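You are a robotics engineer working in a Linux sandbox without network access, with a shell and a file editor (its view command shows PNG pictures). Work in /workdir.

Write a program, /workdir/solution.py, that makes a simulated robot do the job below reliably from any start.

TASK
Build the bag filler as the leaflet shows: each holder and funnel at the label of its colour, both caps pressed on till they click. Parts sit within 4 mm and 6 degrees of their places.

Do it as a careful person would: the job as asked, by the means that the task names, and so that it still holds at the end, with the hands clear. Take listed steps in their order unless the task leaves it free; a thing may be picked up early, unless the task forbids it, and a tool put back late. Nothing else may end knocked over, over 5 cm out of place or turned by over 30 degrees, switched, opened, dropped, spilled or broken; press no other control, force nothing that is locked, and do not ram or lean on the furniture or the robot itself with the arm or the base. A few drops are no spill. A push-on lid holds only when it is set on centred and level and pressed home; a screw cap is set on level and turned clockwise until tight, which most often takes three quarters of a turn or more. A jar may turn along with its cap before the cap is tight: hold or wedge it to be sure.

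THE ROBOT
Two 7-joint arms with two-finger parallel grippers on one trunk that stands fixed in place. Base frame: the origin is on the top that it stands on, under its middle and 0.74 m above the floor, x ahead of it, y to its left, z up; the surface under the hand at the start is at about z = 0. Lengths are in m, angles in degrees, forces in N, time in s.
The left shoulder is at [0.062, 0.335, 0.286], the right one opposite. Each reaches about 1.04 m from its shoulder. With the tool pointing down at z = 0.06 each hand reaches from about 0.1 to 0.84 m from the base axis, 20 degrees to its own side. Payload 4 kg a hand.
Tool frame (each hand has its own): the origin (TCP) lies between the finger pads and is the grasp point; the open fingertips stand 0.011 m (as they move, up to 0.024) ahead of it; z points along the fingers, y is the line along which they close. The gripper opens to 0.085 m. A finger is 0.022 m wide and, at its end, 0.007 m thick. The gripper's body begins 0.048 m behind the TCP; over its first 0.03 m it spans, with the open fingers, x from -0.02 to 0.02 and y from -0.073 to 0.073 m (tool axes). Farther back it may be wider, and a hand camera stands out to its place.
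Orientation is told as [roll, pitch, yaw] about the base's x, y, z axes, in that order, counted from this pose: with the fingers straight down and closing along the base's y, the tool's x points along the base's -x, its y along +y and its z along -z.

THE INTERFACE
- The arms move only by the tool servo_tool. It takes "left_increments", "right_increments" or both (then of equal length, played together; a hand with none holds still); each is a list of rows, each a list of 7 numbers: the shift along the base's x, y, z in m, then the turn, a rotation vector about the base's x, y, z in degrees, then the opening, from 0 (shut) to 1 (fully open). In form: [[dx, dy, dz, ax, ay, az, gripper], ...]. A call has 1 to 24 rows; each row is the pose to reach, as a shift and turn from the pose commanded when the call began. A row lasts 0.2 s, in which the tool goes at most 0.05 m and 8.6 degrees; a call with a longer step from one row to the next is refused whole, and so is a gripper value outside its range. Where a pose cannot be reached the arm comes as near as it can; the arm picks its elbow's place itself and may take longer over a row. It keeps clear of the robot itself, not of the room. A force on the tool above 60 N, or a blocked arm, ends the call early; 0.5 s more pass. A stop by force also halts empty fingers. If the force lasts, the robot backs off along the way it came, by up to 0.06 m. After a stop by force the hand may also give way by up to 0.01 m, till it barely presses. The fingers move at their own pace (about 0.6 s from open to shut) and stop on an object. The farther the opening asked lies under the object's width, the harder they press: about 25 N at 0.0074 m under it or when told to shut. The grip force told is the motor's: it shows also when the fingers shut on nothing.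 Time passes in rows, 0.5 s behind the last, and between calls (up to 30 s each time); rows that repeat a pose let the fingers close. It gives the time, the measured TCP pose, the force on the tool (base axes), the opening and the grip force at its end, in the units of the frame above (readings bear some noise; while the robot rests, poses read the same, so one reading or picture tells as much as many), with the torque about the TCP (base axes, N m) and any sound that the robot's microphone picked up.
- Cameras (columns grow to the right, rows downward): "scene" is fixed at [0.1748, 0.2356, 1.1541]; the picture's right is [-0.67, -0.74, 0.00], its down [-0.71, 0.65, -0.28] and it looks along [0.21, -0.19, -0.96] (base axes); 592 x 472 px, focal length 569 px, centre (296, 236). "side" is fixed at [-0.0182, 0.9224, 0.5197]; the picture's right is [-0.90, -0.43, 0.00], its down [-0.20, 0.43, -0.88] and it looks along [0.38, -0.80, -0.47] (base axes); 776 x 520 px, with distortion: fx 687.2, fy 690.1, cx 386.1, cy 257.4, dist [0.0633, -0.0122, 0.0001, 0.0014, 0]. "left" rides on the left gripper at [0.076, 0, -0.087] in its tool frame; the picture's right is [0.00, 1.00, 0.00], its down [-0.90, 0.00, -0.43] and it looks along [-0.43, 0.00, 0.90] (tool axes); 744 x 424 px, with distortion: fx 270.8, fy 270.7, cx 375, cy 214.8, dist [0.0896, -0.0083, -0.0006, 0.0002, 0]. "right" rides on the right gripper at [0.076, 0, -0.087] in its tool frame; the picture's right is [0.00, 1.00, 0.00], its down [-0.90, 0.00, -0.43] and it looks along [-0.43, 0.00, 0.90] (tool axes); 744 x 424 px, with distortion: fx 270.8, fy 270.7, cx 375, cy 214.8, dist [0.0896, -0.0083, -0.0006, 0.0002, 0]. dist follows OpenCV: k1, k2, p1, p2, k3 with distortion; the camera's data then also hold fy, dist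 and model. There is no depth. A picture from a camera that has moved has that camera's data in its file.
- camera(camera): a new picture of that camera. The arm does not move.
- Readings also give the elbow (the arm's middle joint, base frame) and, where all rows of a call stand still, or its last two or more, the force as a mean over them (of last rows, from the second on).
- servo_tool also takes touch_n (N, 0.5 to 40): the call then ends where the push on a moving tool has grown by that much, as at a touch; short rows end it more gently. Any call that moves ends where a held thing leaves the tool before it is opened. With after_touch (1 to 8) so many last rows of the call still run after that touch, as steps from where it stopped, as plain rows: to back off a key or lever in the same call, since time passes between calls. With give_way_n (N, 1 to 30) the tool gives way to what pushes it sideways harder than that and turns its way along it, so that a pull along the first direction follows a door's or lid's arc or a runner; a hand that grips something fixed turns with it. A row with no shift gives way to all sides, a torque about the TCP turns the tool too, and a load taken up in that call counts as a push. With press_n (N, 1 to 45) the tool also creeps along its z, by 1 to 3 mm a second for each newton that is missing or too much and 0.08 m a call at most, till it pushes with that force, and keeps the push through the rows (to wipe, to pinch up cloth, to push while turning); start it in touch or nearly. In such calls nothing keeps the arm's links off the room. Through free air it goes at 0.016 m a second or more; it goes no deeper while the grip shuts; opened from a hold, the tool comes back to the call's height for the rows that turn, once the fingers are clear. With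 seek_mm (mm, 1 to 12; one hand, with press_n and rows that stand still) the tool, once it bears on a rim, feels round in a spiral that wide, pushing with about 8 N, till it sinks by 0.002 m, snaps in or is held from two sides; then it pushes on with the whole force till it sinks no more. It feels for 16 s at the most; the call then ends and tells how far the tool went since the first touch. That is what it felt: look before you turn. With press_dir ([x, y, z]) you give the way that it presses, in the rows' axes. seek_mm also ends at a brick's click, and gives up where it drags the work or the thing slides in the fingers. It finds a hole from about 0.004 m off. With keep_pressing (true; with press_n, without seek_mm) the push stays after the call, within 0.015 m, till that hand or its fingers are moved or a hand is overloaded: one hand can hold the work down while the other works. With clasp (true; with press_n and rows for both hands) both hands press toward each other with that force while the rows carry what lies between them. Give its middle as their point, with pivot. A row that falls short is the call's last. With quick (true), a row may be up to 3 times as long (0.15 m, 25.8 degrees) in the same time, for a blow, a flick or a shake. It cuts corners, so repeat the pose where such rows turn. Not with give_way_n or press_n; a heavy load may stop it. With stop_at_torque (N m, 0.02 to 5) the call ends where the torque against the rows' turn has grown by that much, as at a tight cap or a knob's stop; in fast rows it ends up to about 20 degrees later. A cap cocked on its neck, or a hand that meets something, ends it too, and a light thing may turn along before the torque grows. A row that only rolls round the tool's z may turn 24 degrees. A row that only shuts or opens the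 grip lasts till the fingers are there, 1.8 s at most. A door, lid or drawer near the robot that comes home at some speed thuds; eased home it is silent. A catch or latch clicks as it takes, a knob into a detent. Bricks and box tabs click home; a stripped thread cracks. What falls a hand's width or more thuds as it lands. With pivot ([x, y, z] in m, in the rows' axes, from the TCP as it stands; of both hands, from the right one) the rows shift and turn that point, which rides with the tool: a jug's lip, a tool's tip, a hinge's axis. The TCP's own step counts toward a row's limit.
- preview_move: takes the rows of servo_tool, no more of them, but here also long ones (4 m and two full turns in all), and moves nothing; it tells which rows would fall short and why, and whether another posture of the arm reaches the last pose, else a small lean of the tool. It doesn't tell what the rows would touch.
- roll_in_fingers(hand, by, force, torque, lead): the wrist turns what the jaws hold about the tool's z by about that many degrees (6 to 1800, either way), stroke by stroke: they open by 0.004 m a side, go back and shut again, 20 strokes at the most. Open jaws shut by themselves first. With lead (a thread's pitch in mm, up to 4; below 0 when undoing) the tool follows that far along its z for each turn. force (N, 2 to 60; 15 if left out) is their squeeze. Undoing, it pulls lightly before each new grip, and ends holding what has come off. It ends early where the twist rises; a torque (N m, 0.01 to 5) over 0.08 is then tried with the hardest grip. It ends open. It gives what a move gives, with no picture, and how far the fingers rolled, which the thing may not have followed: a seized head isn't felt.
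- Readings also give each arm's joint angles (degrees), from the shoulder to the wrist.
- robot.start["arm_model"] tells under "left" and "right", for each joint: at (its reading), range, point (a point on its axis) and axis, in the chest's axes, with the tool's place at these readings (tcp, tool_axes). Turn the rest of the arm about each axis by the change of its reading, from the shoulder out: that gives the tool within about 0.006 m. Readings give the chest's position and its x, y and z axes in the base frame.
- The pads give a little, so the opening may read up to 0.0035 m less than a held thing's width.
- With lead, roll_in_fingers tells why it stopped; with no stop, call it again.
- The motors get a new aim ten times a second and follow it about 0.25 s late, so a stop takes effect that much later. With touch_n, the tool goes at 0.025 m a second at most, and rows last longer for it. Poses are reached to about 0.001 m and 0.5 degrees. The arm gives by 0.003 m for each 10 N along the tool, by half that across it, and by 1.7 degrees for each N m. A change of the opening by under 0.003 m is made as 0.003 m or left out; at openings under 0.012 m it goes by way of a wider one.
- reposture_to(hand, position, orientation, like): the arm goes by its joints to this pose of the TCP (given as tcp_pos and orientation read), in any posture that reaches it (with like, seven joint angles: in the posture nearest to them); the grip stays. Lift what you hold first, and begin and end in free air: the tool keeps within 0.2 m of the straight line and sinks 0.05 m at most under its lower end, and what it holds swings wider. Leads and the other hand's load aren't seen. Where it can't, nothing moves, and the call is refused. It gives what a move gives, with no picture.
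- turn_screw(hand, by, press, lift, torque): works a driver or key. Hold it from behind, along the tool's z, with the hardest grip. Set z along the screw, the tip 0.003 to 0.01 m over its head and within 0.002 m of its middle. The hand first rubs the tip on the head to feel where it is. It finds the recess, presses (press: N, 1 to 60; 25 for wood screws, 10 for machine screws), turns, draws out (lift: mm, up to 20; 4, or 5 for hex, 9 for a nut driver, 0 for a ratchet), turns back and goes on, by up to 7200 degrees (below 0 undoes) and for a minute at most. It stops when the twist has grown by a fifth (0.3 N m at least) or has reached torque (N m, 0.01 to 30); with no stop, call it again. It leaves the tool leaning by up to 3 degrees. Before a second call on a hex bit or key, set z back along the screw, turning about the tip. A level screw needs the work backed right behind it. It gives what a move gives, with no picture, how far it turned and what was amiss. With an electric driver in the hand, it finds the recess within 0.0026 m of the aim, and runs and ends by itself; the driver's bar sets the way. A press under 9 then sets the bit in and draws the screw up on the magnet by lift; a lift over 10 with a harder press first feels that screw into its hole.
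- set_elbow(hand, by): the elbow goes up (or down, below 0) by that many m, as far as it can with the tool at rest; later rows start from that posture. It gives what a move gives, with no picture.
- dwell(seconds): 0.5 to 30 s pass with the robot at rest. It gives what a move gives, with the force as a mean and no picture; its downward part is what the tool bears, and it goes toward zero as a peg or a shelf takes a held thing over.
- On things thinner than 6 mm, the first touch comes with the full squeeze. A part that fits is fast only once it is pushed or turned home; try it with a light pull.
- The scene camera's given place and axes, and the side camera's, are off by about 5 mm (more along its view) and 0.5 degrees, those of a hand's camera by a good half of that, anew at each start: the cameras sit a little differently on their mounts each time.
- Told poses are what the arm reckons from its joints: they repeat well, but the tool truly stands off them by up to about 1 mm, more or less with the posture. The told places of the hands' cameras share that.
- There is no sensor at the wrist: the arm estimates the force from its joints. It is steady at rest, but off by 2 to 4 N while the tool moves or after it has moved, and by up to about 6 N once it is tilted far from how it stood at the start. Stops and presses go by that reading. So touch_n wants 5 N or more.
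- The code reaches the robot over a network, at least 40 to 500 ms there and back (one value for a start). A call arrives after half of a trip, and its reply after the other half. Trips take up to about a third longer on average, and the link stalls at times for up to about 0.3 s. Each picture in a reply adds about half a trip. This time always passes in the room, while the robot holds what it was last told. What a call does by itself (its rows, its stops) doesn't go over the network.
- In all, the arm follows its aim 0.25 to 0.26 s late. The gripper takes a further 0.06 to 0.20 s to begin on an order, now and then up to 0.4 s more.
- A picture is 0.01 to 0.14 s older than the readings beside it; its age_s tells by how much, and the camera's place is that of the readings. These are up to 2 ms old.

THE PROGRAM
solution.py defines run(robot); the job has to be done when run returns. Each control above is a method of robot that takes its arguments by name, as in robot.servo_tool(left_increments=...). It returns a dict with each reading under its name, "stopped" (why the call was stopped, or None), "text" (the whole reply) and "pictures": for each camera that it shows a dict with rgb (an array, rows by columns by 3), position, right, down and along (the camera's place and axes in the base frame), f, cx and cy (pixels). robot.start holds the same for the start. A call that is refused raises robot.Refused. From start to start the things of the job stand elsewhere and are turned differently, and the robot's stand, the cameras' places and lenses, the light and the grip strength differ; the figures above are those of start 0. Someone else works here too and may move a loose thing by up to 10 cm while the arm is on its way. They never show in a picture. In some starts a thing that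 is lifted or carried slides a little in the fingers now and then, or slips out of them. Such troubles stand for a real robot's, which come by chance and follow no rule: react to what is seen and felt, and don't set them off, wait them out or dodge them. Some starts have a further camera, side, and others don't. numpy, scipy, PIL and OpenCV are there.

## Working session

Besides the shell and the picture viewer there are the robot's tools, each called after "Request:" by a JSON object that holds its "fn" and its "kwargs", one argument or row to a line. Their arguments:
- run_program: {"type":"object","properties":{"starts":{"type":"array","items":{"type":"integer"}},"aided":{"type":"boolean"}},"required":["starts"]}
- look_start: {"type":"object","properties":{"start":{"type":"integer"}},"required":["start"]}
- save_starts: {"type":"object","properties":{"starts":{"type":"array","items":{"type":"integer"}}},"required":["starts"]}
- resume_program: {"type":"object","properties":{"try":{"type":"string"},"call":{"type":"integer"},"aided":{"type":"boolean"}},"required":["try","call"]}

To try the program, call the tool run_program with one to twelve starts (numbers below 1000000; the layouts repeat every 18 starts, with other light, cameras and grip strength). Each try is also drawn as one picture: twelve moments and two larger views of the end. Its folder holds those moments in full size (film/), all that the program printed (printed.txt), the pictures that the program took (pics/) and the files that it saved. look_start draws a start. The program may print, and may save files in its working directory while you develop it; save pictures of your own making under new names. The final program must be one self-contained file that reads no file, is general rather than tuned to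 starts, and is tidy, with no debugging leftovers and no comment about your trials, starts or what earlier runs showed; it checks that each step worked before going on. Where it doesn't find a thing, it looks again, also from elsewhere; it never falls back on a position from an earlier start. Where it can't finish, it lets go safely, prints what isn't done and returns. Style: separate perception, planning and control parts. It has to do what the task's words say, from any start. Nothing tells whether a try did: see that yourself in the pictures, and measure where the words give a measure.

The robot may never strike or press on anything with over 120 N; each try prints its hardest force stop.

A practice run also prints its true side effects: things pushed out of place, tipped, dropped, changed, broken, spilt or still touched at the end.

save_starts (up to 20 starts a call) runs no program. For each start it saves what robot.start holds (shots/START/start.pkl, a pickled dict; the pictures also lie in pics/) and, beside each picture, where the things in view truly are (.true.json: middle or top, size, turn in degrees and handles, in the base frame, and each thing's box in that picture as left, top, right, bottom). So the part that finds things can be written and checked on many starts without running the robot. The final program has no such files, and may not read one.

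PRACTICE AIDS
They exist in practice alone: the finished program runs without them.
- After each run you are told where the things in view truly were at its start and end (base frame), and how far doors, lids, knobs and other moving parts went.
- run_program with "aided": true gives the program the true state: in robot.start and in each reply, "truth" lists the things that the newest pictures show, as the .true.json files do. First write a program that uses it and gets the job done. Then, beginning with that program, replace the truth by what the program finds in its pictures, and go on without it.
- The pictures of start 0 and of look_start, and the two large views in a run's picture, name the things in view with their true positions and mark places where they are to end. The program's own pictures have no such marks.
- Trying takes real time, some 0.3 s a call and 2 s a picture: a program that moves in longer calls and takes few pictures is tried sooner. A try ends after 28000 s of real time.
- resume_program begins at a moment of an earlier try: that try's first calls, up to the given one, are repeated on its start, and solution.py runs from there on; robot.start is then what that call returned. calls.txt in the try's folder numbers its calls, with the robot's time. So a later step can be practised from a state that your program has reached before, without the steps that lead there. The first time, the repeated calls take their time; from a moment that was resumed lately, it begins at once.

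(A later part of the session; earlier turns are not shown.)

```bash
cd /workdir && ls && wc -l src/*.py && cat tools/build.sh && cat src/70_job.py
```

```text
__pycache__
pics
runs
shots
solution.py
src
start0
tools
view
   147 src/00_head.py
   105 src/10_shapes.py
    69 src/12_things.py
   165 src/20_view.py
   149 src/24_fit.py
   435 src/28_find.py
    39 src/30_room.py
   275 src/32_scene.py
   339 src/40_kin.py
   351 src/50_plan.py
   196 src/60_hand.py
   419 src/70_job.py
  2689 total
#!/bin/bash
cd /workdir; if [ "$1" = final ]; then cat src/*.py > solution.py; else cat src/*.py tools/dbg.py $1 > solution.py; fi; python3 -m py_compile solution.py && wc -l solution.py


# ======================================================================================================
# Control: looking and getting about
# ======================================================================================================

SURVEY = {
    "right": [(0.42, -0.34, 180), (0.42, -0.14, 180), (0.42, 0.06, 180), (0.28, 0.02, 180), (0.28, -0.16, 180),
              (0.28, -0.36, 180), (0.33, -0.36, 90), (0.33, -0.2, 90), (0.33, -0.04, 90)],
    "left": [(0.42, 0.2, 180), (0.42, 0.45, 180), (0.42, 0.68, 180), (0.28, 0.7, 180), (0.28, 0.48, 180),
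             (0.28, 0.24, 180), (0.33, 0.22, 270), (0.33, 0.4, 270), (0.33, 0.58, 270)]}
SURVEY_SHIFTS = ((0, 0, 0), (-0.04, -0.08, 35), (0.07, 0.08, -35))
MOST_OLD_VIEWS = 40


class Scout:
    """Takes the hands through free air, and keeps the scene up to date from their cameras."""

    def __init__(self, robot):
        self.link = Link(robot)
        self.hands = {name: Hand(self.link, name) for name in HANDS}
        self.room = read_room([hand.view(robot.start["pictures"][name]) for name, hand in self.hands.items()])
        self.scene, self.survey_shifts = None, itertools.cycle(SURVEY_SHIFTS)

    def look(self, hand):
        return hand.view(self.link.robot.camera(camera=hand.name)["pictures"][hand.name])

    def space(self, hand, unseen=()):
        """The hand's obstacles."""
        idle = self.hands[other_hand(hand.name)]
        known = solids_of(self.scene.things, rough_solids) if self.scene else self.room.unseen_leaflet
        riders = gripper_spheres(hand.opening)
        return Space(hand.arm, [*self.room.solids, *idle.arm.solids(idle.posture), *known, *unseen],
                     np.vstack([riders, load_spheres(hand.load)]) if hand.load else riders)

    def wary_space(self, hand):
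        """The hand's obstacles, over the whole table as high as a missing part may stand. The hand first rises above that."""
        heights = [kind.shape.high[2] for kind, _ in self.scene.missing()] if self.scene else [UPRIGHT.shape.high[2]]
        if not heights:
            return self.space(hand)
        depth = max(heights) + BOARD_TOP - hand.aim[2, 3]
        if depth > 0:
            hand.travel(self.space(hand), shift(z=depth + 0.04) @ hand.aim)
        return self.space(hand, self.room.unseen(max(heights)))

    def park(self, hand):
        return hand.travel(self.wary_space(hand), PARKED[hand.name])

    def alone(self, name):
        """That hand, with the other arm out of its way."""
        hand, idle = self.hands[name], self.hands[other_hand(name)]
        if not (self.park(idle) or self.park(hand) and self.park(idle)):
            raise Setback(f"the {idle.name} arm found no way back")
        return hand

    def go(self, hand, goal, onward=()):
        if not hand.travel(self.space(hand), goal, onward):
            raise Setback(f"the {hand.name} arm found no way")

    def views_from(self, name, choices):
        """For each list of tool poses, a view from the first that the hand can get to."""
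        hand, views = self.alone(name), []
        for poses in choices:
            space = self.wary_space(hand)
            free = sphere_gaps(space.solids, poses, space.riders) > TRAVEL_GAP
            if any(hand.travel(space, pose) for pose in itertools.compress(poses, free)):
                views.append(self.look(hand))
        return views

    def nearer_hand(self, place):
        return min(HANDS, key=lambda name: np.linalg.norm(self.hands[name].arm.shoulder - place))

    def views_of(self, target, distances, bearings=(-50, 50), name=None):
        """Views of a place from several sides, by default with the nearer hand. Bearing 0 looks out from its shoulder."""
        name = name or self.nearer_hand(target)
        outward = heading(target - self.hands[name].arm.shoulder)
        return self.views_from(name, [viewpoints(target, distances, outward + bearing) for bearing in bearings])

    def survey(self):
        """Views of the whole table, each time from other places."""
        dx, dy, turned = next(self.survey_shifts)
        return [view for name, stations in SURVEY.items() for view in self.views_from(name, [
            [shift(x + dx, y + dy, z) @ turn(Z, yaw + turned) @ TOOL_DOWN for z in (0.21, 0.25, 0.29)]
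            for x, y, yaw in stations])]

    def explore(self):
        """Finds the room, the base and all parts, and calibrates the arms on them."""
        views, base = [], None
        for _ in SURVEY_SHIFTS:
            if base is None:
                views += self.survey()
                base = find_base(views)
        if base is None:
            raise Defeat("the base is nowhere to be seen")
        self.room = read_room(views)
        calibrate([base], views, (0.015, 0.003))
        self.scene = Scene(self.room, base, views)
        self.scene.revise(views, anyhow=False)
        views += [view for name in HANDS for view in self.views_of(base.middle, (0.2, 0.24, 0.28), (-80, 0, 80), name)]
        calibrate([base, *self.scene.loose], views, (0.006, 0.002))
        self.scene.refit(views)
        self.search(views)

    def look_round(self, place):
        """Revises the scene from views round the place, and gives them."""
        views = self.views_of(place * [1, 1, 0], (0.25, 0.29, 0.33, 0.38), (-75, 0, 75))
        self.scene.revise(views)
        return views

    def look_over(self):
        """Revises the scene from views of the filler from all round, and gives them."""
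        middle = self.scene.base.middle + 0.1 * Z
        views = [view for name in HANDS for view in self.views_of(middle, (0.24, 0.28, 0.32), (-70, 40), name)]
        self.scene.revise(views)
        self.scene.review(views)
        return views

    def search(self, views):
        """Settles all doubts, and adds views of the whole table to those given for as long as something is missing."""
        for surveys_left in range(len(SURVEY_SHIFTS), -1, -1):
            for _ in range(3):
                doubted = [thing for thing in self.scene.loose if thing.doubted]
                views += [view for thing in doubted for view in self.inspect(thing)]
                if doubted:
                    self.scene.revise(views)
            if not self.scene.missing() and not self.scene.base.doubted:
                return
            if surveys_left:
                views[:] = views[-MOST_OLD_VIEWS:] + self.survey()
                self.scene.revise(views)
        raise Defeat(f"the {next(iter(self.scene.missing()), (BASE,))[0].name} is nowhere to be seen")

    def inspect(self, thing):
        """Has a close look, from all round, at how a loose thing rests, and gives the views."""
        views, first = [], self.nearer_hand(thing.middle)
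        for name in (first, other_hand(first)):
            if len(views) < 3:
                views += self.views_of(thing.middle, (0.16, 0.19, 0.23, 0.28), (-130, -45, 45, 130), name)
        self.scene.identify(thing, views)
        return views


# ======================================================================================================
# Control: taking and setting parts
# ======================================================================================================

SQUEEZE, TOUCH, ENTRY_HEIGHT = 0.008, 6.0, 0.006


class Fitter:
    """Carries out moves, and checks each part of them."""

    def __init__(self, scout):
        self.scout, self.scene = scout, scout.scene

    def shove(self, shove):
        hand, thing = self.scout.alone(shove.hand), shove.thing
        hand.set_opening(0)
        self.scout.go(hand, shove.hover, [shove.start, shove.end])
        hand.move(shove.hover)
        thing.doubted = True
        if not hand.feel(shove.start, 0.005, TOUCH):
            hand.feel(shove.end, 0.005, 1.5 * TOUCH)
            thing.pose = shift(*(hand.pose - shove.start)[:2, 3]) @ thing.pose
            hand.feel(shove.start, 0.005, 2 * TOUCH)
        hand.move(hand.aim @ shift(z=-apart(shove.hover, hand.aim)[0]))

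    def transfer(self, transfer):
        hand = self.scout.alone(transfer.taking.hand)
        self.take(hand, transfer.taking)
        self.put(hand, transfer.setting, transfer.slot)

    def take(self, hand, stance):
        thing = stance.thing
        self.scout.go(hand, stance.hover, [stance.tool, stance.above])
        hand.set_opening(stance.opening)
        view = self.scout.look(hand)
        self._expect(thing, self.scene.still_has(thing, view, 0.006), "is not as it was seen before")
        if self.scene.notice(view, but=thing):
            raise Setback(f"something near the {thing.kind.name} seems to have been moved")
        hand.move(stance.hover)
        try:
            self._grasp(hand, stance)
        except Setback:
            self._let_go(hand, stance)
            raise
        hand.move(stance.above)

    def _grasp(self, hand, stance):
        thing, width = stance.thing, stance.grip.width
        hand.feel(stance.tool, 0.005, TOUCH)
        self._expect(thing, hand.is_at(stance.tool, 0.003), "can't be reached with the fingers")
        self._expect(thing, self.scene.still_has(thing, self.scout.look(hand), 0.003, DOUBTFUL), "isn't between the fingers")
        hand.set_opening(max(width - SQUEEZE, 0))
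        self._expect(thing, -0.0045 < hand.opening - width < 0.003, "has not been gripped properly")
        x, _, z = carry(inverse(stance.tool), hand.pose[:3, 3])
        self._expect(thing, not hand.feel(shift(z=0.012) @ hand.aim, 0.004, 2 * TOUCH) or hand.opening < width - 0.0055,
                     "doesn't come free")
        self.scene.loose.remove(thing)
        grip = Grip(stance.grip.tool @ shift(x, 0, z), width)
        hand.load = Load(thing, grip, replace(stance, grip=grip, thing=thing.at(thing.pose)))

    @staticmethod
    def _expect(thing, condition, otherwise):
        if not condition:
            thing.doubted = True
            raise Setback(f"the {thing.kind.name} {otherwise}")

    def _let_go(self, hand, stance):
        hand.load = None
        hand.set_opening(stance.opening)
        clear = shift(*stance.back) @ hand.aim
        if hand.feel(shift(*0.02 * unit(stance.back)) @ hand.aim, 0.005, 2 * TOUCH):
            hand.set_opening(min(stance.opening + 0.008, FULL_OPENING))
        hand.move(clear)

    def _lined_up(self, hand, stance, slot):
        """The stance, set right for how the load sits in the fingers and, given a slot, for where that is."""
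        view, load = self.scout.look(hand), hand.load
        downs = [-Z, -hand.pose[:3, :3] @ load.origin.tool[2, :3]]
        held = seen_in_hand(load.thing.at(hand.pose @ inverse(load.origin.grip.tool)), view,
                            downs[:1 + (angle_between(*downs) > 10)])
        grip = load.grip = Grip(inverse(held.pose) @ hand.pose, load.grip.width)
        goal = self.scene.locate(slot, view, held) if slot else stance.thing
        if goal is None:
            raise Setback(f"the place for the {slot.name} is not where it was", stance.thing.middle)
        lined = replace(stance, grip=grip, thing=goal)
        dx, dy, dz = lined.tool[:3, 3] - stance.tool[:3, 3]
        if np.hypot(dx, dy) < 0.006 and dz > -0.008 and apart(lined.tool, stance.tool)[1] < 5:
            return lined
        fresh = Planner(self.scene).setting(hand.name, grip, goal)
        if fresh is None:
            raise Setback(f"the {goal.kind.name} has moved too far in the fingers")
        hand.move(shift(z=max(fresh.above[2, 3] - hand.aim[2, 3], 0.005)) @ hand.aim)
        self.scout.go(hand, fresh.above, [fresh.tool, fresh.hover])
        return fresh

    def put(self, hand, stance, slot=None):
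        thing, sighted = hand.load.thing, slot
        if slot and slot.kind is DECK:
            if not any(hand.travel(self.scout.space(hand), stance.above @ shift(y=aside)) for aside in (0.07, -0.07)):
                raise Setback("the base can't be seen past the deck")
            stance, sighted = self._lined_up(hand, stance, slot), None
        self.scout.go(hand, stance.above, [stance.tool, stance.hover])
        stance = self._lined_up(hand, stance, sighted)
        if slot:
            stance = self._insert(hand, stance, slot, sighted)
        else:
            self._lower(hand, stance, 0)
        self._release(hand, stance, stance.thing.pose)
        if slot:
            self.confirm(hand, thing, slot)
        else:
            thing.doubted = not self.scene.still_has(thing, self.scout.look(hand), 0.006)

    def _release(self, hand, stance, pose):
        """Lets go of the load, which stays at that pose but is doubted till it has been seen there."""
        thing = hand.load.thing
        thing.pose, thing.examined, thing.doubted = pose, False, True
        self.scene.loose.append(thing)
        self._let_go(hand, stance)

    @staticmethod
    def _lower(hand, stance, depth):
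        """Lowers the load till it rests on something; how far above its goal that is."""
        hand.move(shift(z=depth + ENTRY_HEIGHT) @ stance.tool)
        hand.feel(shift(z=-0.01) @ stance.tool, 0.002, TOUCH)
        return hand.pose[2, 3] - stance.tool[2, 3]

    def _insert(self, hand, stance, slot, sighted):
        """Lowers the load into the slot. Where it lands on the rim, or seems to have slid so far in the fingers
        that the rim can't be told from the seat, the hand feels round for the way in."""
        for spiral in (3, 5, 5):
            hand.move(shift(z=slot.depth + ENTRY_HEIGHT) @ stance.tool)
            stance = self._lined_up(hand, stance, sighted)
            slide = (stance.tool - replace(stance, grip=hand.load.origin.grip).tool)[2, 3]
            if self._lower(hand, stance, slot.depth) > SEATED_METRES or slide > slot.depth / 2:
                hand.press(9, seek_mm=spiral)
            if hand.pose[2, 3] - stance.tool[2, 3] < min(slot.depth / 2, 0.008):
                return stance
            hand.feel(shift(z=stance.tool[2, 3] + slot.depth + ENTRY_HEIGHT - hand.aim[2, 3]) @ hand.aim, 0.004, 2 * TOUCH)
        raise Setback(f"the {slot.name} would not go in")

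    def confirm(self, hand, thing, slot):
        """Sees that the thing sits in the slot."""
        view = self.scout.look(hand)
        self._expect(thing, self.scene.sits_in(thing, slot, view), "doesn't sit right in its place")
        self.scene.notice(view, but=thing)
        self.seat(thing, slot, [hand.name, other_hand(hand.name)])

    def seat(self, thing, slot, names):
        """Counts the thing as in its place; a cap only once one of the hands has pressed it home."""
        if slot.short:
            planner, cap = Planner(self.scene, [thing]), thing.at(levelled(thing.pose))
            stance = next(filter(None, (planner.setting(name, FINGERTIPS_OVER_CAP, cap, 10) for name in names)), None)
            self._expect(thing, stance and self._press_home(stance, self.scene.part_in(slot)), "would not click on")
        self.scene.seat(thing, slot)

    def _press_home(self, stance, seated):
        """Presses on a cap with the shut fingertips; whether it clicked, or is home already."""
        hand = self.scout.alone(stance.hand)
        self.scout.go(hand, stance.hover, [stance.tool])
        hand.set_opening(0)
        hand.move(stance.tool)
        hand.snapped = False
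        hand.feel(shift(z=-2 * PRESS_RUN) @ stance.tool, 0.002, TOUCH)
        hand.press(24)
        if not hand.snapped:
            hand.press(40)
        height = hand.pose[2, 3] - (seated.pose @ FINGERTIPS_OVER_CAP.tool)[2, 3] + PRESS_RUN
        hand.move(stance.hover)
        return hand.snapped or abs(height) < 0.001

    def unload(self, hand):
        """Sets what the hand holds back where it was taken, or else at a free spot, or else down as it is."""
        load, planner = hand.load, Planner(self.scene)
        hand.feel(shift(z=0.03) @ hand.aim, 0.005, 2 * TOUCH)
        places = itertools.chain([load.origin.thing], planner.rests(load.thing, hand.name))
        stance = next(filter(None, (planner.setting(hand.name, load.grip, place) for place in places)), None)
        with contextlib.suppress(Setback):
            if stance:
                self.put(hand, stance)
        if hand.load:
            hand.travel(self.scout.space(hand), shift(z=0.03) @ load.origin.above)
            hand.feel(shift(z=-hand.aim[2, 3]) @ hand.aim, 0.005, TOUCH)
            self._release(hand, load.origin, hand.pose @ inverse(load.grip.tool))


# ======================================================================================================
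# Control: the job
# ======================================================================================================

MOST_TRIES_A_PART = 16


class Job:
    """Fills the slots step by step, and after a setback goes on from what the cameras then show."""

    def __init__(self, robot):
        self.scout = Scout(robot)
        self.checked = False

    def make_sure(self, place, afresh):
        """Frees the hands, and looks closely at whatever is in doubt, or is next and doesn't simply stand.
        Afresh, it seeks the next parts all over the table as if they had never been seen."""
        scene = self.scout.scene
        self.free_hands()
        views = [] if place is None else self.scout.look_round(place)
        if afresh:
            scene.forget_next_parts()
        if any(part.doubted for part in scene.seated.values()):
            views += self.scout.look_over()
        self.scout.search(views)
        for thing, slot in scene.next_parts():
            if not thing.examined and (thing.pose[2, 2] < 0.995 or scene.is_in(thing, slot)):
                thing.doubted = True
        self.scout.search(views)

    def advance(self, chance):
        """Brings one part into its slot or towards it; after each step of the leaflet, looks the filler over."""
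        scene, fitter = self.scout.scene, Fitter(self.scout)
        if scene.awaits_review() or not scene.open_slots():
            self.scout.look_over()
            self.checked = not scene.open_slots()
            return
        for thing, slot in scene.next_parts():
            if scene.is_in(thing, slot):
                fitter.seat(thing, slot, HANDS)
                return
        move = next_move(scene, chance)
        if move is None:
            for thing, _ in scene.next_parts():
                thing.doubted = True
            raise Setback(f"no way was found to bring the {scene.open_slots()[0].name} to its place")
        (fitter.shove if isinstance(move, Shove) else fitter.transfer)(move)

    def free_hands(self):
        for hand in self.scout.hands.values():
            if hand.load:
                Fitter(self.scout).unload(hand)

    def build(self):
        place, afresh, tries, setbacks, most_seated = None, False, 0, 0, 0
        while not self.checked:
            if tries == MOST_TRIES_A_PART:
                raise Defeat("there have been too many setbacks in a row")
            tries += 1
            try:
                if self.scout.scene is None:
                    self.scout.explore()
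                self.make_sure(place, afresh)
                self.advance(np.random.default_rng(tries) if setbacks > 1 or tries > 4 else None)
                place, afresh = None, False
            except Setback as setback:
                print(f"Setback: {setback}.")
                setbacks += 1
                place, afresh = setback.place, setbacks % 4 == 0
            if self.scout.scene and len(self.scout.scene.seated) > most_seated:
                tries, setbacks, most_seated = 0, 0, len(self.scout.scene.seated)

    def finish(self):
        """Lets go, takes the hands out of the way and tells what isn't done."""
        for step in (self.free_hands, *(partial(self.scout.park, hand) for hand in self.scout.hands.values())):
            with contextlib.suppress(Setback):
                step()
        scene = self.scout.scene
        undone = [slot.name for slot in scene.slots if slot not in scene.seated] if scene else ["all parts"]
        print(f"Not in place: {', '.join(undone)}." if undone else "The bag filler is built.")


def run(robot):
    job = Job(robot)
    try:
        job.build()
    except Defeat as defeat:
        print(f"Giving up: {defeat}.")
    except (robot.Refused, ArithmeticError, LookupError, ValueError, cv2.error) as error:
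        print(f"Giving up after an error: {error!r}.")
    job.finish()
```

```bash
cd /workdir && cat src/32_scene.py src/60_hand.py
```

```text
# ======================================================================================================
# Perception: the state of the job
# ======================================================================================================

RESTING = stiffness((0.01, 0.01, 0.0002, 0.3, 0.3, 10))
STANDING = stiffness((0.005, 0.005, 0.0002, 0.1, 0.1, 2))
SET_DOWN = stiffness((0.003, 0.003, 0.001, 2, 2, 3))
DOUBTFUL = 0.27
SEATED_METRES, SEATED_DEGREES = 0.003, 4.0


@dataclass(eq=False)
class Slot:
    """A place in the filler: its pose on the base, how far its part goes in, and the slot whose part takes it.
    A part that has to be pressed home is let go that much short of its place."""
    name: str
    kind: Kind
    colour: str
    pose: np.ndarray
    depth: float
    host: "Slot" = None
    short: float = 0.0

    def takes(self, thing):
        return (thing.kind, thing.colour) == (self.kind, self.colour)


def leaflet_steps(colours):
    """The slots, step by step as the leaflet fills them, for labels of these colours."""
    stations = [(x / 1000, colour) for x, colour in zip(STATIONS, colours)]
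    ends = [(x / 1000, name) for x, name in zip(ENDS, ("first", "second"))]
    holders = [Slot(f"{colour} holder", HOLDER, colour, shift(x, 0, 0.018), 0.008) for x, colour in stations]
    uprights = [Slot(f"{name} upright", UPRIGHT, "brown", shift(x, 0, 0.006), 0.02) for x, name in ends]
    deck = Slot("deck", DECK, "", shift(z=0.124), 0.022)
    caps = [Slot(f"{name} cap", CAP, "black", shift(x, 0, 0.134), 0.007, deck, 0.005) for x, name in ends]
    funnels = [Slot(f"{colour} funnel", FUNNEL, colour, shift(x, 0, 0.09), 0.044, deck) for x, colour in stations]
    stoppers = [Slot(f"stopper of the {funnel.name}", STOPPER, "white", funnel.pose @ shift(z=0.031), 0.016, funnel)
                for funnel in funnels]
    return [holders, uprights, [deck], caps, funnels, stoppers]


def spins(kind):
    """The turns about its own axis that leave a thing looking the same."""
    return np.array([turn(Z, degrees) for degrees in range(0, 360, kind.period or 15)])


def misfit(thing, pose):
    """How far the thing is from a pose, in m and in degrees, whatever its spin."""
    local = inverse(pose) @ thing.pose
    period = thing.kind.period
    spin = abs((heading(local[:, 0]) + period / 2) % period - period / 2) if period else 0
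    return np.linalg.norm(thing.middle - carry(pose, thing.shape.middle)), max(angle_between(local[:3, 2], Z), spin)


def rested(thing):
    """The thing set level, and down on the table or a board, where it nearly is so."""
    lean = angle_between(thing.pose[:3, 2], Z)
    if lean < 4 and np.ptp(thing.shape.corners[:, :2] @ thing.pose[2, :2]) < 0.005:
        thing.pose = thing.turned(lean * unit(np.cross(thing.pose[:3, 2], Z))).pose
    lowest = carry(thing.pose, thing.shape.corners)[:, 2].min()
    drop = min(lowest, lowest - BOARD_TOP, key=abs)
    if abs(drop) < 0.003:
        thing.pose = shift(z=-drop) @ thing.pose
    return thing


def followed(thing, views, belief, others, reach=0.006):
    """The thing as the views show it near its pose, and how well they bear it out."""
    seen = thing.at(scan(thing, views, square_of_shifts(X, Y, reach, 0.001))[1])
    plain = fit(thing.at(thing.pose), views, belief, others, (4, 3, 2, 2))
    seen = likeliest([plain, fit(seen, views, belief, others, (4, 3, 2, 2), thing.pose)], views, others)
    return support(seen, views, others), seen


def seen_in_hand(thing, view, downs):
    """The held thing as the view shows it: as it was gripped, else slid along one of the downs, else turned too."""
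    axes, pads = view.tool[:3, :3], shift(*view.tool[:3, 3])
    across = axes[:, 1]

    def slid(direction, distance):
        along = unit(direction - across * (direction @ across))
        belief = stiffness((0.00007, 0.001, 0.002, 0.2, 0.2, 0.2), np.column_stack([np.cross(across, along), across, along]))
        return fit(thing.at(shift(*distance * along) @ thing.pose), [view], belief, reaches=(3, 2, 2))

    shifts = square_of_shifts(axes[:, 0], axes[:, 2], 0.018, 0.001)
    turned = sorted((scan(thing.at(pads @ turn(across, pitch) @ inverse(pads) @ thing.pose), [view], shifts)
                     for pitch in range(-40, 41, 4)), key=itemgetter(0))[-3:]
    rivals = {0.0: [slid(np.cross(across, thing.middle - view.eye), distance) for distance in (-0.001, 0, 0.001)],
              0.05: [slid(down, distance) for down in downs for distance in np.arange(0.003, 0.02, 0.002)],
              0.22: [fit(thing.at(pose), [view], stiffness((0.005, 0.001, 0.003, 0.4, 4, 0.4), axes)) for _, pose in turned]}
    best = {doubt: likeliest(guesses, [view]) for doubt, guesses in rivals.items()}
    return best[max(best, key=lambda doubt: max(support(best[doubt], [view]) - doubt, DOUBTFUL))]


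class Scene:
    """Where everything is, as far as the pictures have shown it."""

    def __init__(self, room, base, views):
        self.room, self.base = room, base
        self.steps = leaflet_steps(label_colours(base, views)[1])
        self.slots = [slot for step in self.steps for slot in step]
        self.loose, self.seated, self.fixtures, self.alarms = [], {}, [], Counter()
        self.find_fixtures(views)

    @property
    def things(self):
        return [self.base, *self.fixtures, *self.loose, *self.seated.values()]

    def others(self, thing):
        return [other for other in self.things if other is not thing]

    def part_in(self, slot):
        return Thing(slot.kind, self.base.pose @ slot.pose, slot.colour)

    def move_base(self, pose):
        for part in self.seated.values():
            part.pose = pose @ inverse(self.base.pose) @ part.pose
        self.base.pose = pose

    def open_slots(self):
        """The empty slots of the first step that has any."""
        return next(filter(None, ([slot for slot in step if slot not in self.seated] for step in self.steps)), [])

    def next_parts(self):
        """Pairs of a loose thing and an open slot that takes it."""
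        return [(thing, slot) for slot in self.open_slots() for thing in self.loose if slot.takes(thing)]

    def forget_next_parts(self):
        self.loose = [thing for thing in self.loose if not any(slot.takes(thing) for slot in self.open_slots())]

    def missing(self):
        """How many parts of each kind and colour are neither in their slots nor known elsewhere."""
        wanted = Counter((slot.kind, slot.colour) for slot in self.slots if slot not in self.seated)
        return wanted - Counter((thing.kind, thing.colour) for thing in self.loose)

    def is_gone(self, thing, views):
        """Whether the views show the thing's place well, and not the thing."""
        views, others = nearest_views(views, thing.middle, 4), self.others(thing)
        if edge_evidence(thing, views, others)[1] < 25 or support(thing, views, others) > DOUBTFUL:
            return False
        return followed(thing, views, RESTING, others, 0.003)[0] < LIKELY

    def shows(self, thing, view, belief, least=LIKELY):
        """The thing as the view shows it near its pose; None if it isn't there, or seems another way round."""
        others = self.others(thing)
        score, seen = followed(thing, [view], belief, others)
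        return seen if score > least and (thing.examined or right_way_round(seen, [view], belief, others) is seen) else None

    def still_has(self, thing, view, reach, least=LIKELY):
        """Whether the view shows the loose thing that near its pose. It then takes the new pose."""
        seen = self.shows(thing, view, RESTING, least)
        if seen is None or misfit(seen, thing.pose)[0] > reach:
            return False
        thing.pose = seen.pose
        return True

    def goal(self, slot):
        """The slot's part where it is to be let go."""
        return Thing(slot.kind, shift(z=slot.short) @ self.base.pose @ slot.pose, slot.colour)

    def locate(self, slot, view, held):
        """The slot's goal, going by the view of what takes its part or else of what bears that; None if neither shows."""
        bearer, score = slot, 0
        while score < LIKELY:
            if bearer is None:
                return None
            bearer = bearer.host
            host = self.seated.get(bearer, self.base)
            score, seen = followed(host, [view], STANDING, [*self.others(host), held])
        if host is self.base:
            self.move_base(seen.pose)
            return self.goal(slot)
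        host.pose = seen.pose
        return self.goal(slot).at(shift(z=slot.short) @ levelled(host.pose @ inverse(bearer.pose) @ slot.pose))

    def is_in(self, thing, slot):
        metres, degrees = misfit(thing, self.part_in(slot).pose)
        return slot.takes(thing) and metres < SEATED_METRES + slot.short and degrees < SEATED_DEGREES * (2 if slot.short else 1)

    def sits_in(self, thing, slot, view):
        """Whether the view shows the thing, which was just set there, in the slot."""
        seen = self.shows(thing, view, SET_DOWN)
        thing.pose = (seen or thing).pose
        return seen is not None and self.is_in(thing, slot)

    def seat(self, thing, slot):
        self.loose.remove(thing)
        self.seated[slot] = replace(self.part_in(slot), examined=thing.examined)

    def awaits_review(self):
        """Whether a step is complete whose parts have not all been examined in their slots."""
        return any(all(slot in self.seated for slot in step) and not all(self.seated[slot].examined for slot in step)
                   for step in self.steps)

    def seen_about(self, part, views):
        """The part as the views show it at about its pose, however it leans."""
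        views, others = nearest_views(views, part.middle, 6), self.others(part)
        guesses = [fit(guess, views, others=others, reaches=WIDE) for guess in (part.at(part.pose), leaned(part, views[:4]))]
        return likeliest([fit(part.at(part.pose), views, SET_DOWN, others, (3, 2, 2)), *guesses], views, others)

    def review(self, views):
        """Takes back, as loose and in doubt, each newly seated part that the views don't show right in its slot."""
        self.move_base(fit(self.base.at(self.base.pose), views, STANDING, self.others(self.base)).pose)
        for slot, part in list(self.seated.items()):
            seen, part.examined = part if part.examined else self.seen_about(part, views), True
            if seen is not part and not self.is_in(seen, slot):
                del self.seated[slot]
                self.loose.append(replace(seen, doubted=True))

    def find_fixtures(self, views):
        boards = [fit(Thing(kind, pose), views, FLAT, [self.base])
                  for kind in BOARDS for pose in flat_guesses(kind, BOARD_TOP, views)[:1]]
        self.fixtures = [*boards, find_leaflet(views, self.room)]

    def refit(self, views):
        """Sets the poses right after a calibration, and seeks again the parts that were missing or in doubt."""
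        self.loose = [thing for thing in self.loose if not thing.doubted]
        for thing in self.loose:
            rested(fit(thing, nearest_views(views, thing.middle, 6), others=self.things))
        for thing in self.fixtures:
            fit(thing, views, FLAT, [self.base])
        self.revise(views, anyhow=False)

    def revise(self, views, anyhow=True):
        """Forgets the parts that the views show to be gone, and looks in them for all that are missing."""
        if self.base.doubted or self.is_gone(self.base, views):
            base = find_base(views)
            self.base.doubted = base is None
            self.move_base((base or self.base).pose)
        self.loose = [thing for thing in self.loose if not self.is_gone(thing, views)]
        self.seated = {slot: part for slot, part in self.seated.items() if not self.is_gone(part, views)}
        for part in self.seated.values():
            part.doubted = False
        for slot in self.open_slots() if anyhow else []:
            if self.missing()[slot.kind, slot.colour]:
                self.find_at(slot, views)
        missing = self.missing()
        for kind, colour in sorted(missing, key=lambda part: (DECK, UPRIGHT, FUNNEL, HOLDER, CAP, STOPPER).index(part[0])):
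            found = [find_deck(views, self.things, self.room, anyhow)] if kind is DECK else \
                find_loose(kind, colour, missing[kind, colour], views, self.things, self.room, anyhow)
            self.loose += [rested(thing) for thing in found if thing]

    def find_at(self, slot, views):
        """Looks for a missing part that has fallen into its slot, or nearly so."""
        goal = self.goal(slot)
        views = nearest_views(views, goal.middle, 6)
        if views and not any(accounts_for(thing, goal.middle) for thing in self.loose):
            thing = self.seen_about(goal, views)
            if support(thing, views, self.things) > LIKELY:
                self.loose.append(replace(thing, doubted=True))

    def notice(self, view, but=None):
        """Doubts the parts that the view doesn't show in their places, each twice at most; whether there are any."""
        gone = [thing for thing in (*self.loose, *self.seated.values()) if thing is not but and self.alarms[thing] < 2
                and np.linalg.norm(thing.middle - view.eye) < 0.36 and self.is_gone(thing, [view])]
        self.alarms.update(gone)
        for thing in gone:
            thing.doubted = True
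        return bool(gone)

    def identify(self, thing, views):
        """Works out anew, from close views, how a loose thing rests. It is forgotten if they don't show it."""
        others, seen = self.others(thing), thing
        if views:
            guesses = [fit(thing.at(thing.pose), views, others=others, reaches=WIDE)]
            if thing.colour:
                guesses += resting_near(thing.kind, thing.colour, thing.middle, views, others, 0.012)
                if max(support(guess, views, others) for guess in guesses) < SURE:
                    guesses += tumbled_near(thing.kind, thing.colour, thing.middle, views, others)
            seen = right_way_round(likeliest(guesses, views, others), views, LOOSE, others)
        thing.pose, thing.examined, thing.doubted = rested(seen).pose, True, False
        if support(seen, views, others) < LIKELY or not self.room.has_table_at(seen.middle):
            self.loose.remove(thing)


# ======================================================================================================
# Control: one hand
# ======================================================================================================

class Setback(Exception):
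    """A step did not work out; the job looks again, at the place if one is given, and goes on from what it sees."""

    def __init__(self, reason, place=None):
        super().__init__(reason)
        self.place = place


class Defeat(Exception):
    """The job can't be finished."""


@dataclass
class Load:
    """What a hand holds, how it holds it now, and the stance in which it took it."""
    thing: Thing
    grip: Grip
    origin: Stance


class Link:
    """The robot, and its newest readings."""

    def __init__(self, robot):
        self.robot, self.readings = robot, robot.start

    def call(self, control, **arguments):
        self.readings = getattr(self.robot, control)(**arguments)
        return self.readings


class Hand:
    """One arm with its gripper. The aim is the pose last commanded, from which the robot counts its rows.
    Told poses are as the robot reckons them; all others are set right by the calibration."""

    EMPTY_ROW, LOADED_ROW, ROW_DEGREES, MOST_ROWS = 0.036, 0.018, 6.5, 23
    GIVE = np.array([0.00015, 0.00015, 0.0003])

    def __init__(self, link, name):
        self.link, self.name, self.arm, self.calibration = link, name, Kinematics(name), Calibration(name)
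        self.told_aim, self.asked_opening = self.told_pose, FULL_OPENING
        self.load, self.snapped = None, False

    def read(self, what):
        return self.link.readings[f"{self.name}_{what}"]

    @property
    def told_pose(self):
        pose = shift(*self.read("tcp_pos"))
        pose[:3, :3] = Rotation.from_euler("xyz", self.read("orientation"), degrees=True).as_matrix()
        return pose @ TOOL_DOWN

    @property
    def pose(self):
        return self.calibration.drift(self.posture) @ self.told_pose

    @property
    def aim(self):
        return self.calibration.drift(self.posture) @ self.told_aim

    @property
    def posture(self):
        return np.array(self.read("joint angles"))

    @property
    def opening(self):
        return self.read("grip_width")

    def is_at(self, goal, metres=0.004, degrees=2.0):
        return are_near(self.pose, goal, metres, degrees)

    def view(self, picture):
        return View(picture, self.calibration, self.posture, self.opening)

    def _call(self, control, told_goal, **arguments):
        """Makes a call that ends at the goal unless it is stopped; gives the reason of a stop, or ''."""
        reply = self.link.call(control, **arguments)
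        stopped = reply["stopped"] or ""
        reached = not stopped and are_near(self.told_pose, told_goal, 0.002, 1.0)
        self.told_aim = nudged(told_goal, (0.2 if reached else 1) * step_between(told_goal, self.told_pose))
        self.snapped |= any(sound in str(reply.get("heard")) for sound in ("snap", "click"))
        if self.load and self.opening < self.load.grip.width - 0.0055:
            name, self.load = self.load.thing.kind.name, None
            raise Setback(f"the {name} has slipped out of the {self.name} hand", self.pose[:3, 3])
        return stopped

    def servo(self, poses, **options):
        """Takes the tool through the poses, one row each."""
        grip = float(np.clip(self.asked_opening / FULL_OPENING, 0, 1))
        told = inverse(self.calibration.drift(self.posture)) @ np.array(poses)
        steps = [step_between(self.told_aim, pose) for pose in told]
        rows = [[*step[:3].tolist(), *np.degrees(step[3:]).tolist(), grip] for step in steps]
        return self._call("servo_tool", told[-1], **{f"{self.name}_increments": rows}, **options)

    def glide(self, poses, **options):
        """Takes the tool through any number of poses, and brings it to rest."""
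        for first in range(0, len(poses), self.MOST_ROWS):
            piece = list(poses[first:first + self.MOST_ROWS])
            stopped = self.servo(piece + piece[-1:], **options)
            if stopped:
                return stopped
        return ""

    def feel(self, goal, row, newtons):
        """Takes the tool straight towards the goal till it meets that much force; whether it did."""
        return bool(self.glide(pose_line(self.aim, goal, row, 2.0), touch_n=newtons))

    def move(self, goal):
        """Takes the tool straight to the goal, through free air."""
        for _ in range(3):
            start = self.aim
            self._mind(self.glide(pose_line(start, goal, 0.02, 4.0)), start)
            if self.is_at(goal, 0.002, 1.0):
                return
        raise Setback(f"the {self.name} hand doesn't get where it should")

    def _mind(self, stopped, came_from):
        """Backs off from whatever has stopped the arm in free air."""
        if stopped and "left the tool" not in stopped:
            place = self.pose[:3, 3]
            self.glide(pose_line(self.aim, came_from, 0.01, 2.0)[:3])
            raise Setback(f"the {self.name} arm has met something", place)

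    def press(self, newtons, **options):
        """Pushes down with that force, then eases off where the tool has got to."""
        self.servo([self.aim] * 10, press_n=newtons, press_dir=[0, 0, -1], **options)
        self.told_aim = self.told_pose @ shift(*-self.GIVE * (self.read("force") @ self.told_pose[:3, :3]))
        self.glide(pose_line(self.aim, self.pose, 0.003, 2.0))

    def set_opening(self, opening):
        self.asked_opening = opening
        self.servo([self.aim] * 2)

    def reposture(self, posture):
        """Takes the arm to the posture by its joints; whether the robot would."""
        start, goal = self.aim, self.arm.tool(posture)
        angles = Rotation.from_matrix((goal @ TOOL_DOWN)[:3, :3]).as_euler("xyz", degrees=True)
        try:
            self._mind(self._call("reposture_to", goal, hand=self.name, position=goal[:3, 3].tolist(),
                                  orientation=angles.tolist(), like=posture.tolist()), start)
        except self.link.robot.Refused:
            return False
        return True

    def _rows_along(self, route):
        """The tool poses of a route, thinned out to what the arm covers in one row each."""
        metres = self.LOADED_ROW if self.load else self.EMPTY_ROW
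        poses = [pose for a, b in itertools.pairwise([self.aim, *self.arm.chain(route)[0]])
                 for pose in pose_line(a, b, metres / 3, self.ROW_DEGREES / 3)]
        rows = [self.aim]
        for pose, following in itertools.pairwise(poses):
            if not are_near(rows[-1], following, metres, self.ROW_DEGREES):
                rows.append(pose)
        return rows[1:] + poses[-1:]

    def _run(self, space, route, arrived):
        """Runs a route, putting the elbow back on it where it has drifted, till it ends or the arm falls short."""
        done = 0
        while done < len(route):
            count = space.safe_drift(self.posture, route[done:])
            if count:
                done += count
                rows = [self.aim, *self._rows_along(route[done - count:done])]
                stopped = self.glide(rows[1:])
                self._mind(stopped, rows[max(np.argmin([apart(row, self.pose)[0] for row in rows]) - 2, 0)])
                if stopped:
                    return
            else:
                ahead = range(min(done + 10, len(route)), done, -1)
                done = next((end for end in ahead if space.passable(self.posture, route[end - 1])), done + 1)
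            drifted = not arrived() if done == len(route) else np.abs(self.posture - route[done - 1]).max() > 6
            if (drifted or not count) and not self.reposture(route[done - 1]):
                return

    def travel(self, space, goal, onward=()):
        """Goes to a pose (or a posture) through free air, ending so that the onward poses can be reached."""
        def arrived():
            if np.ndim(goal) == 1:
                return np.abs(self.arm.links(self.posture)[1] - self.arm.links(goal)[1]).max() < 0.04
            return self.is_at(goal) and space.lead_on(self.posture, onward, space.LEAST_LINK_GAP, 0)[0]

        for attempt in range(4):
            if arrived():
                return True
            route = space.route(self.posture, goal, onward, seed=attempt)
            if route is not None:
                self._run(space, space.lowered(self.posture, route) if self.load else route, arrived)
            elif attempt:
                return False
        return arrived()
```

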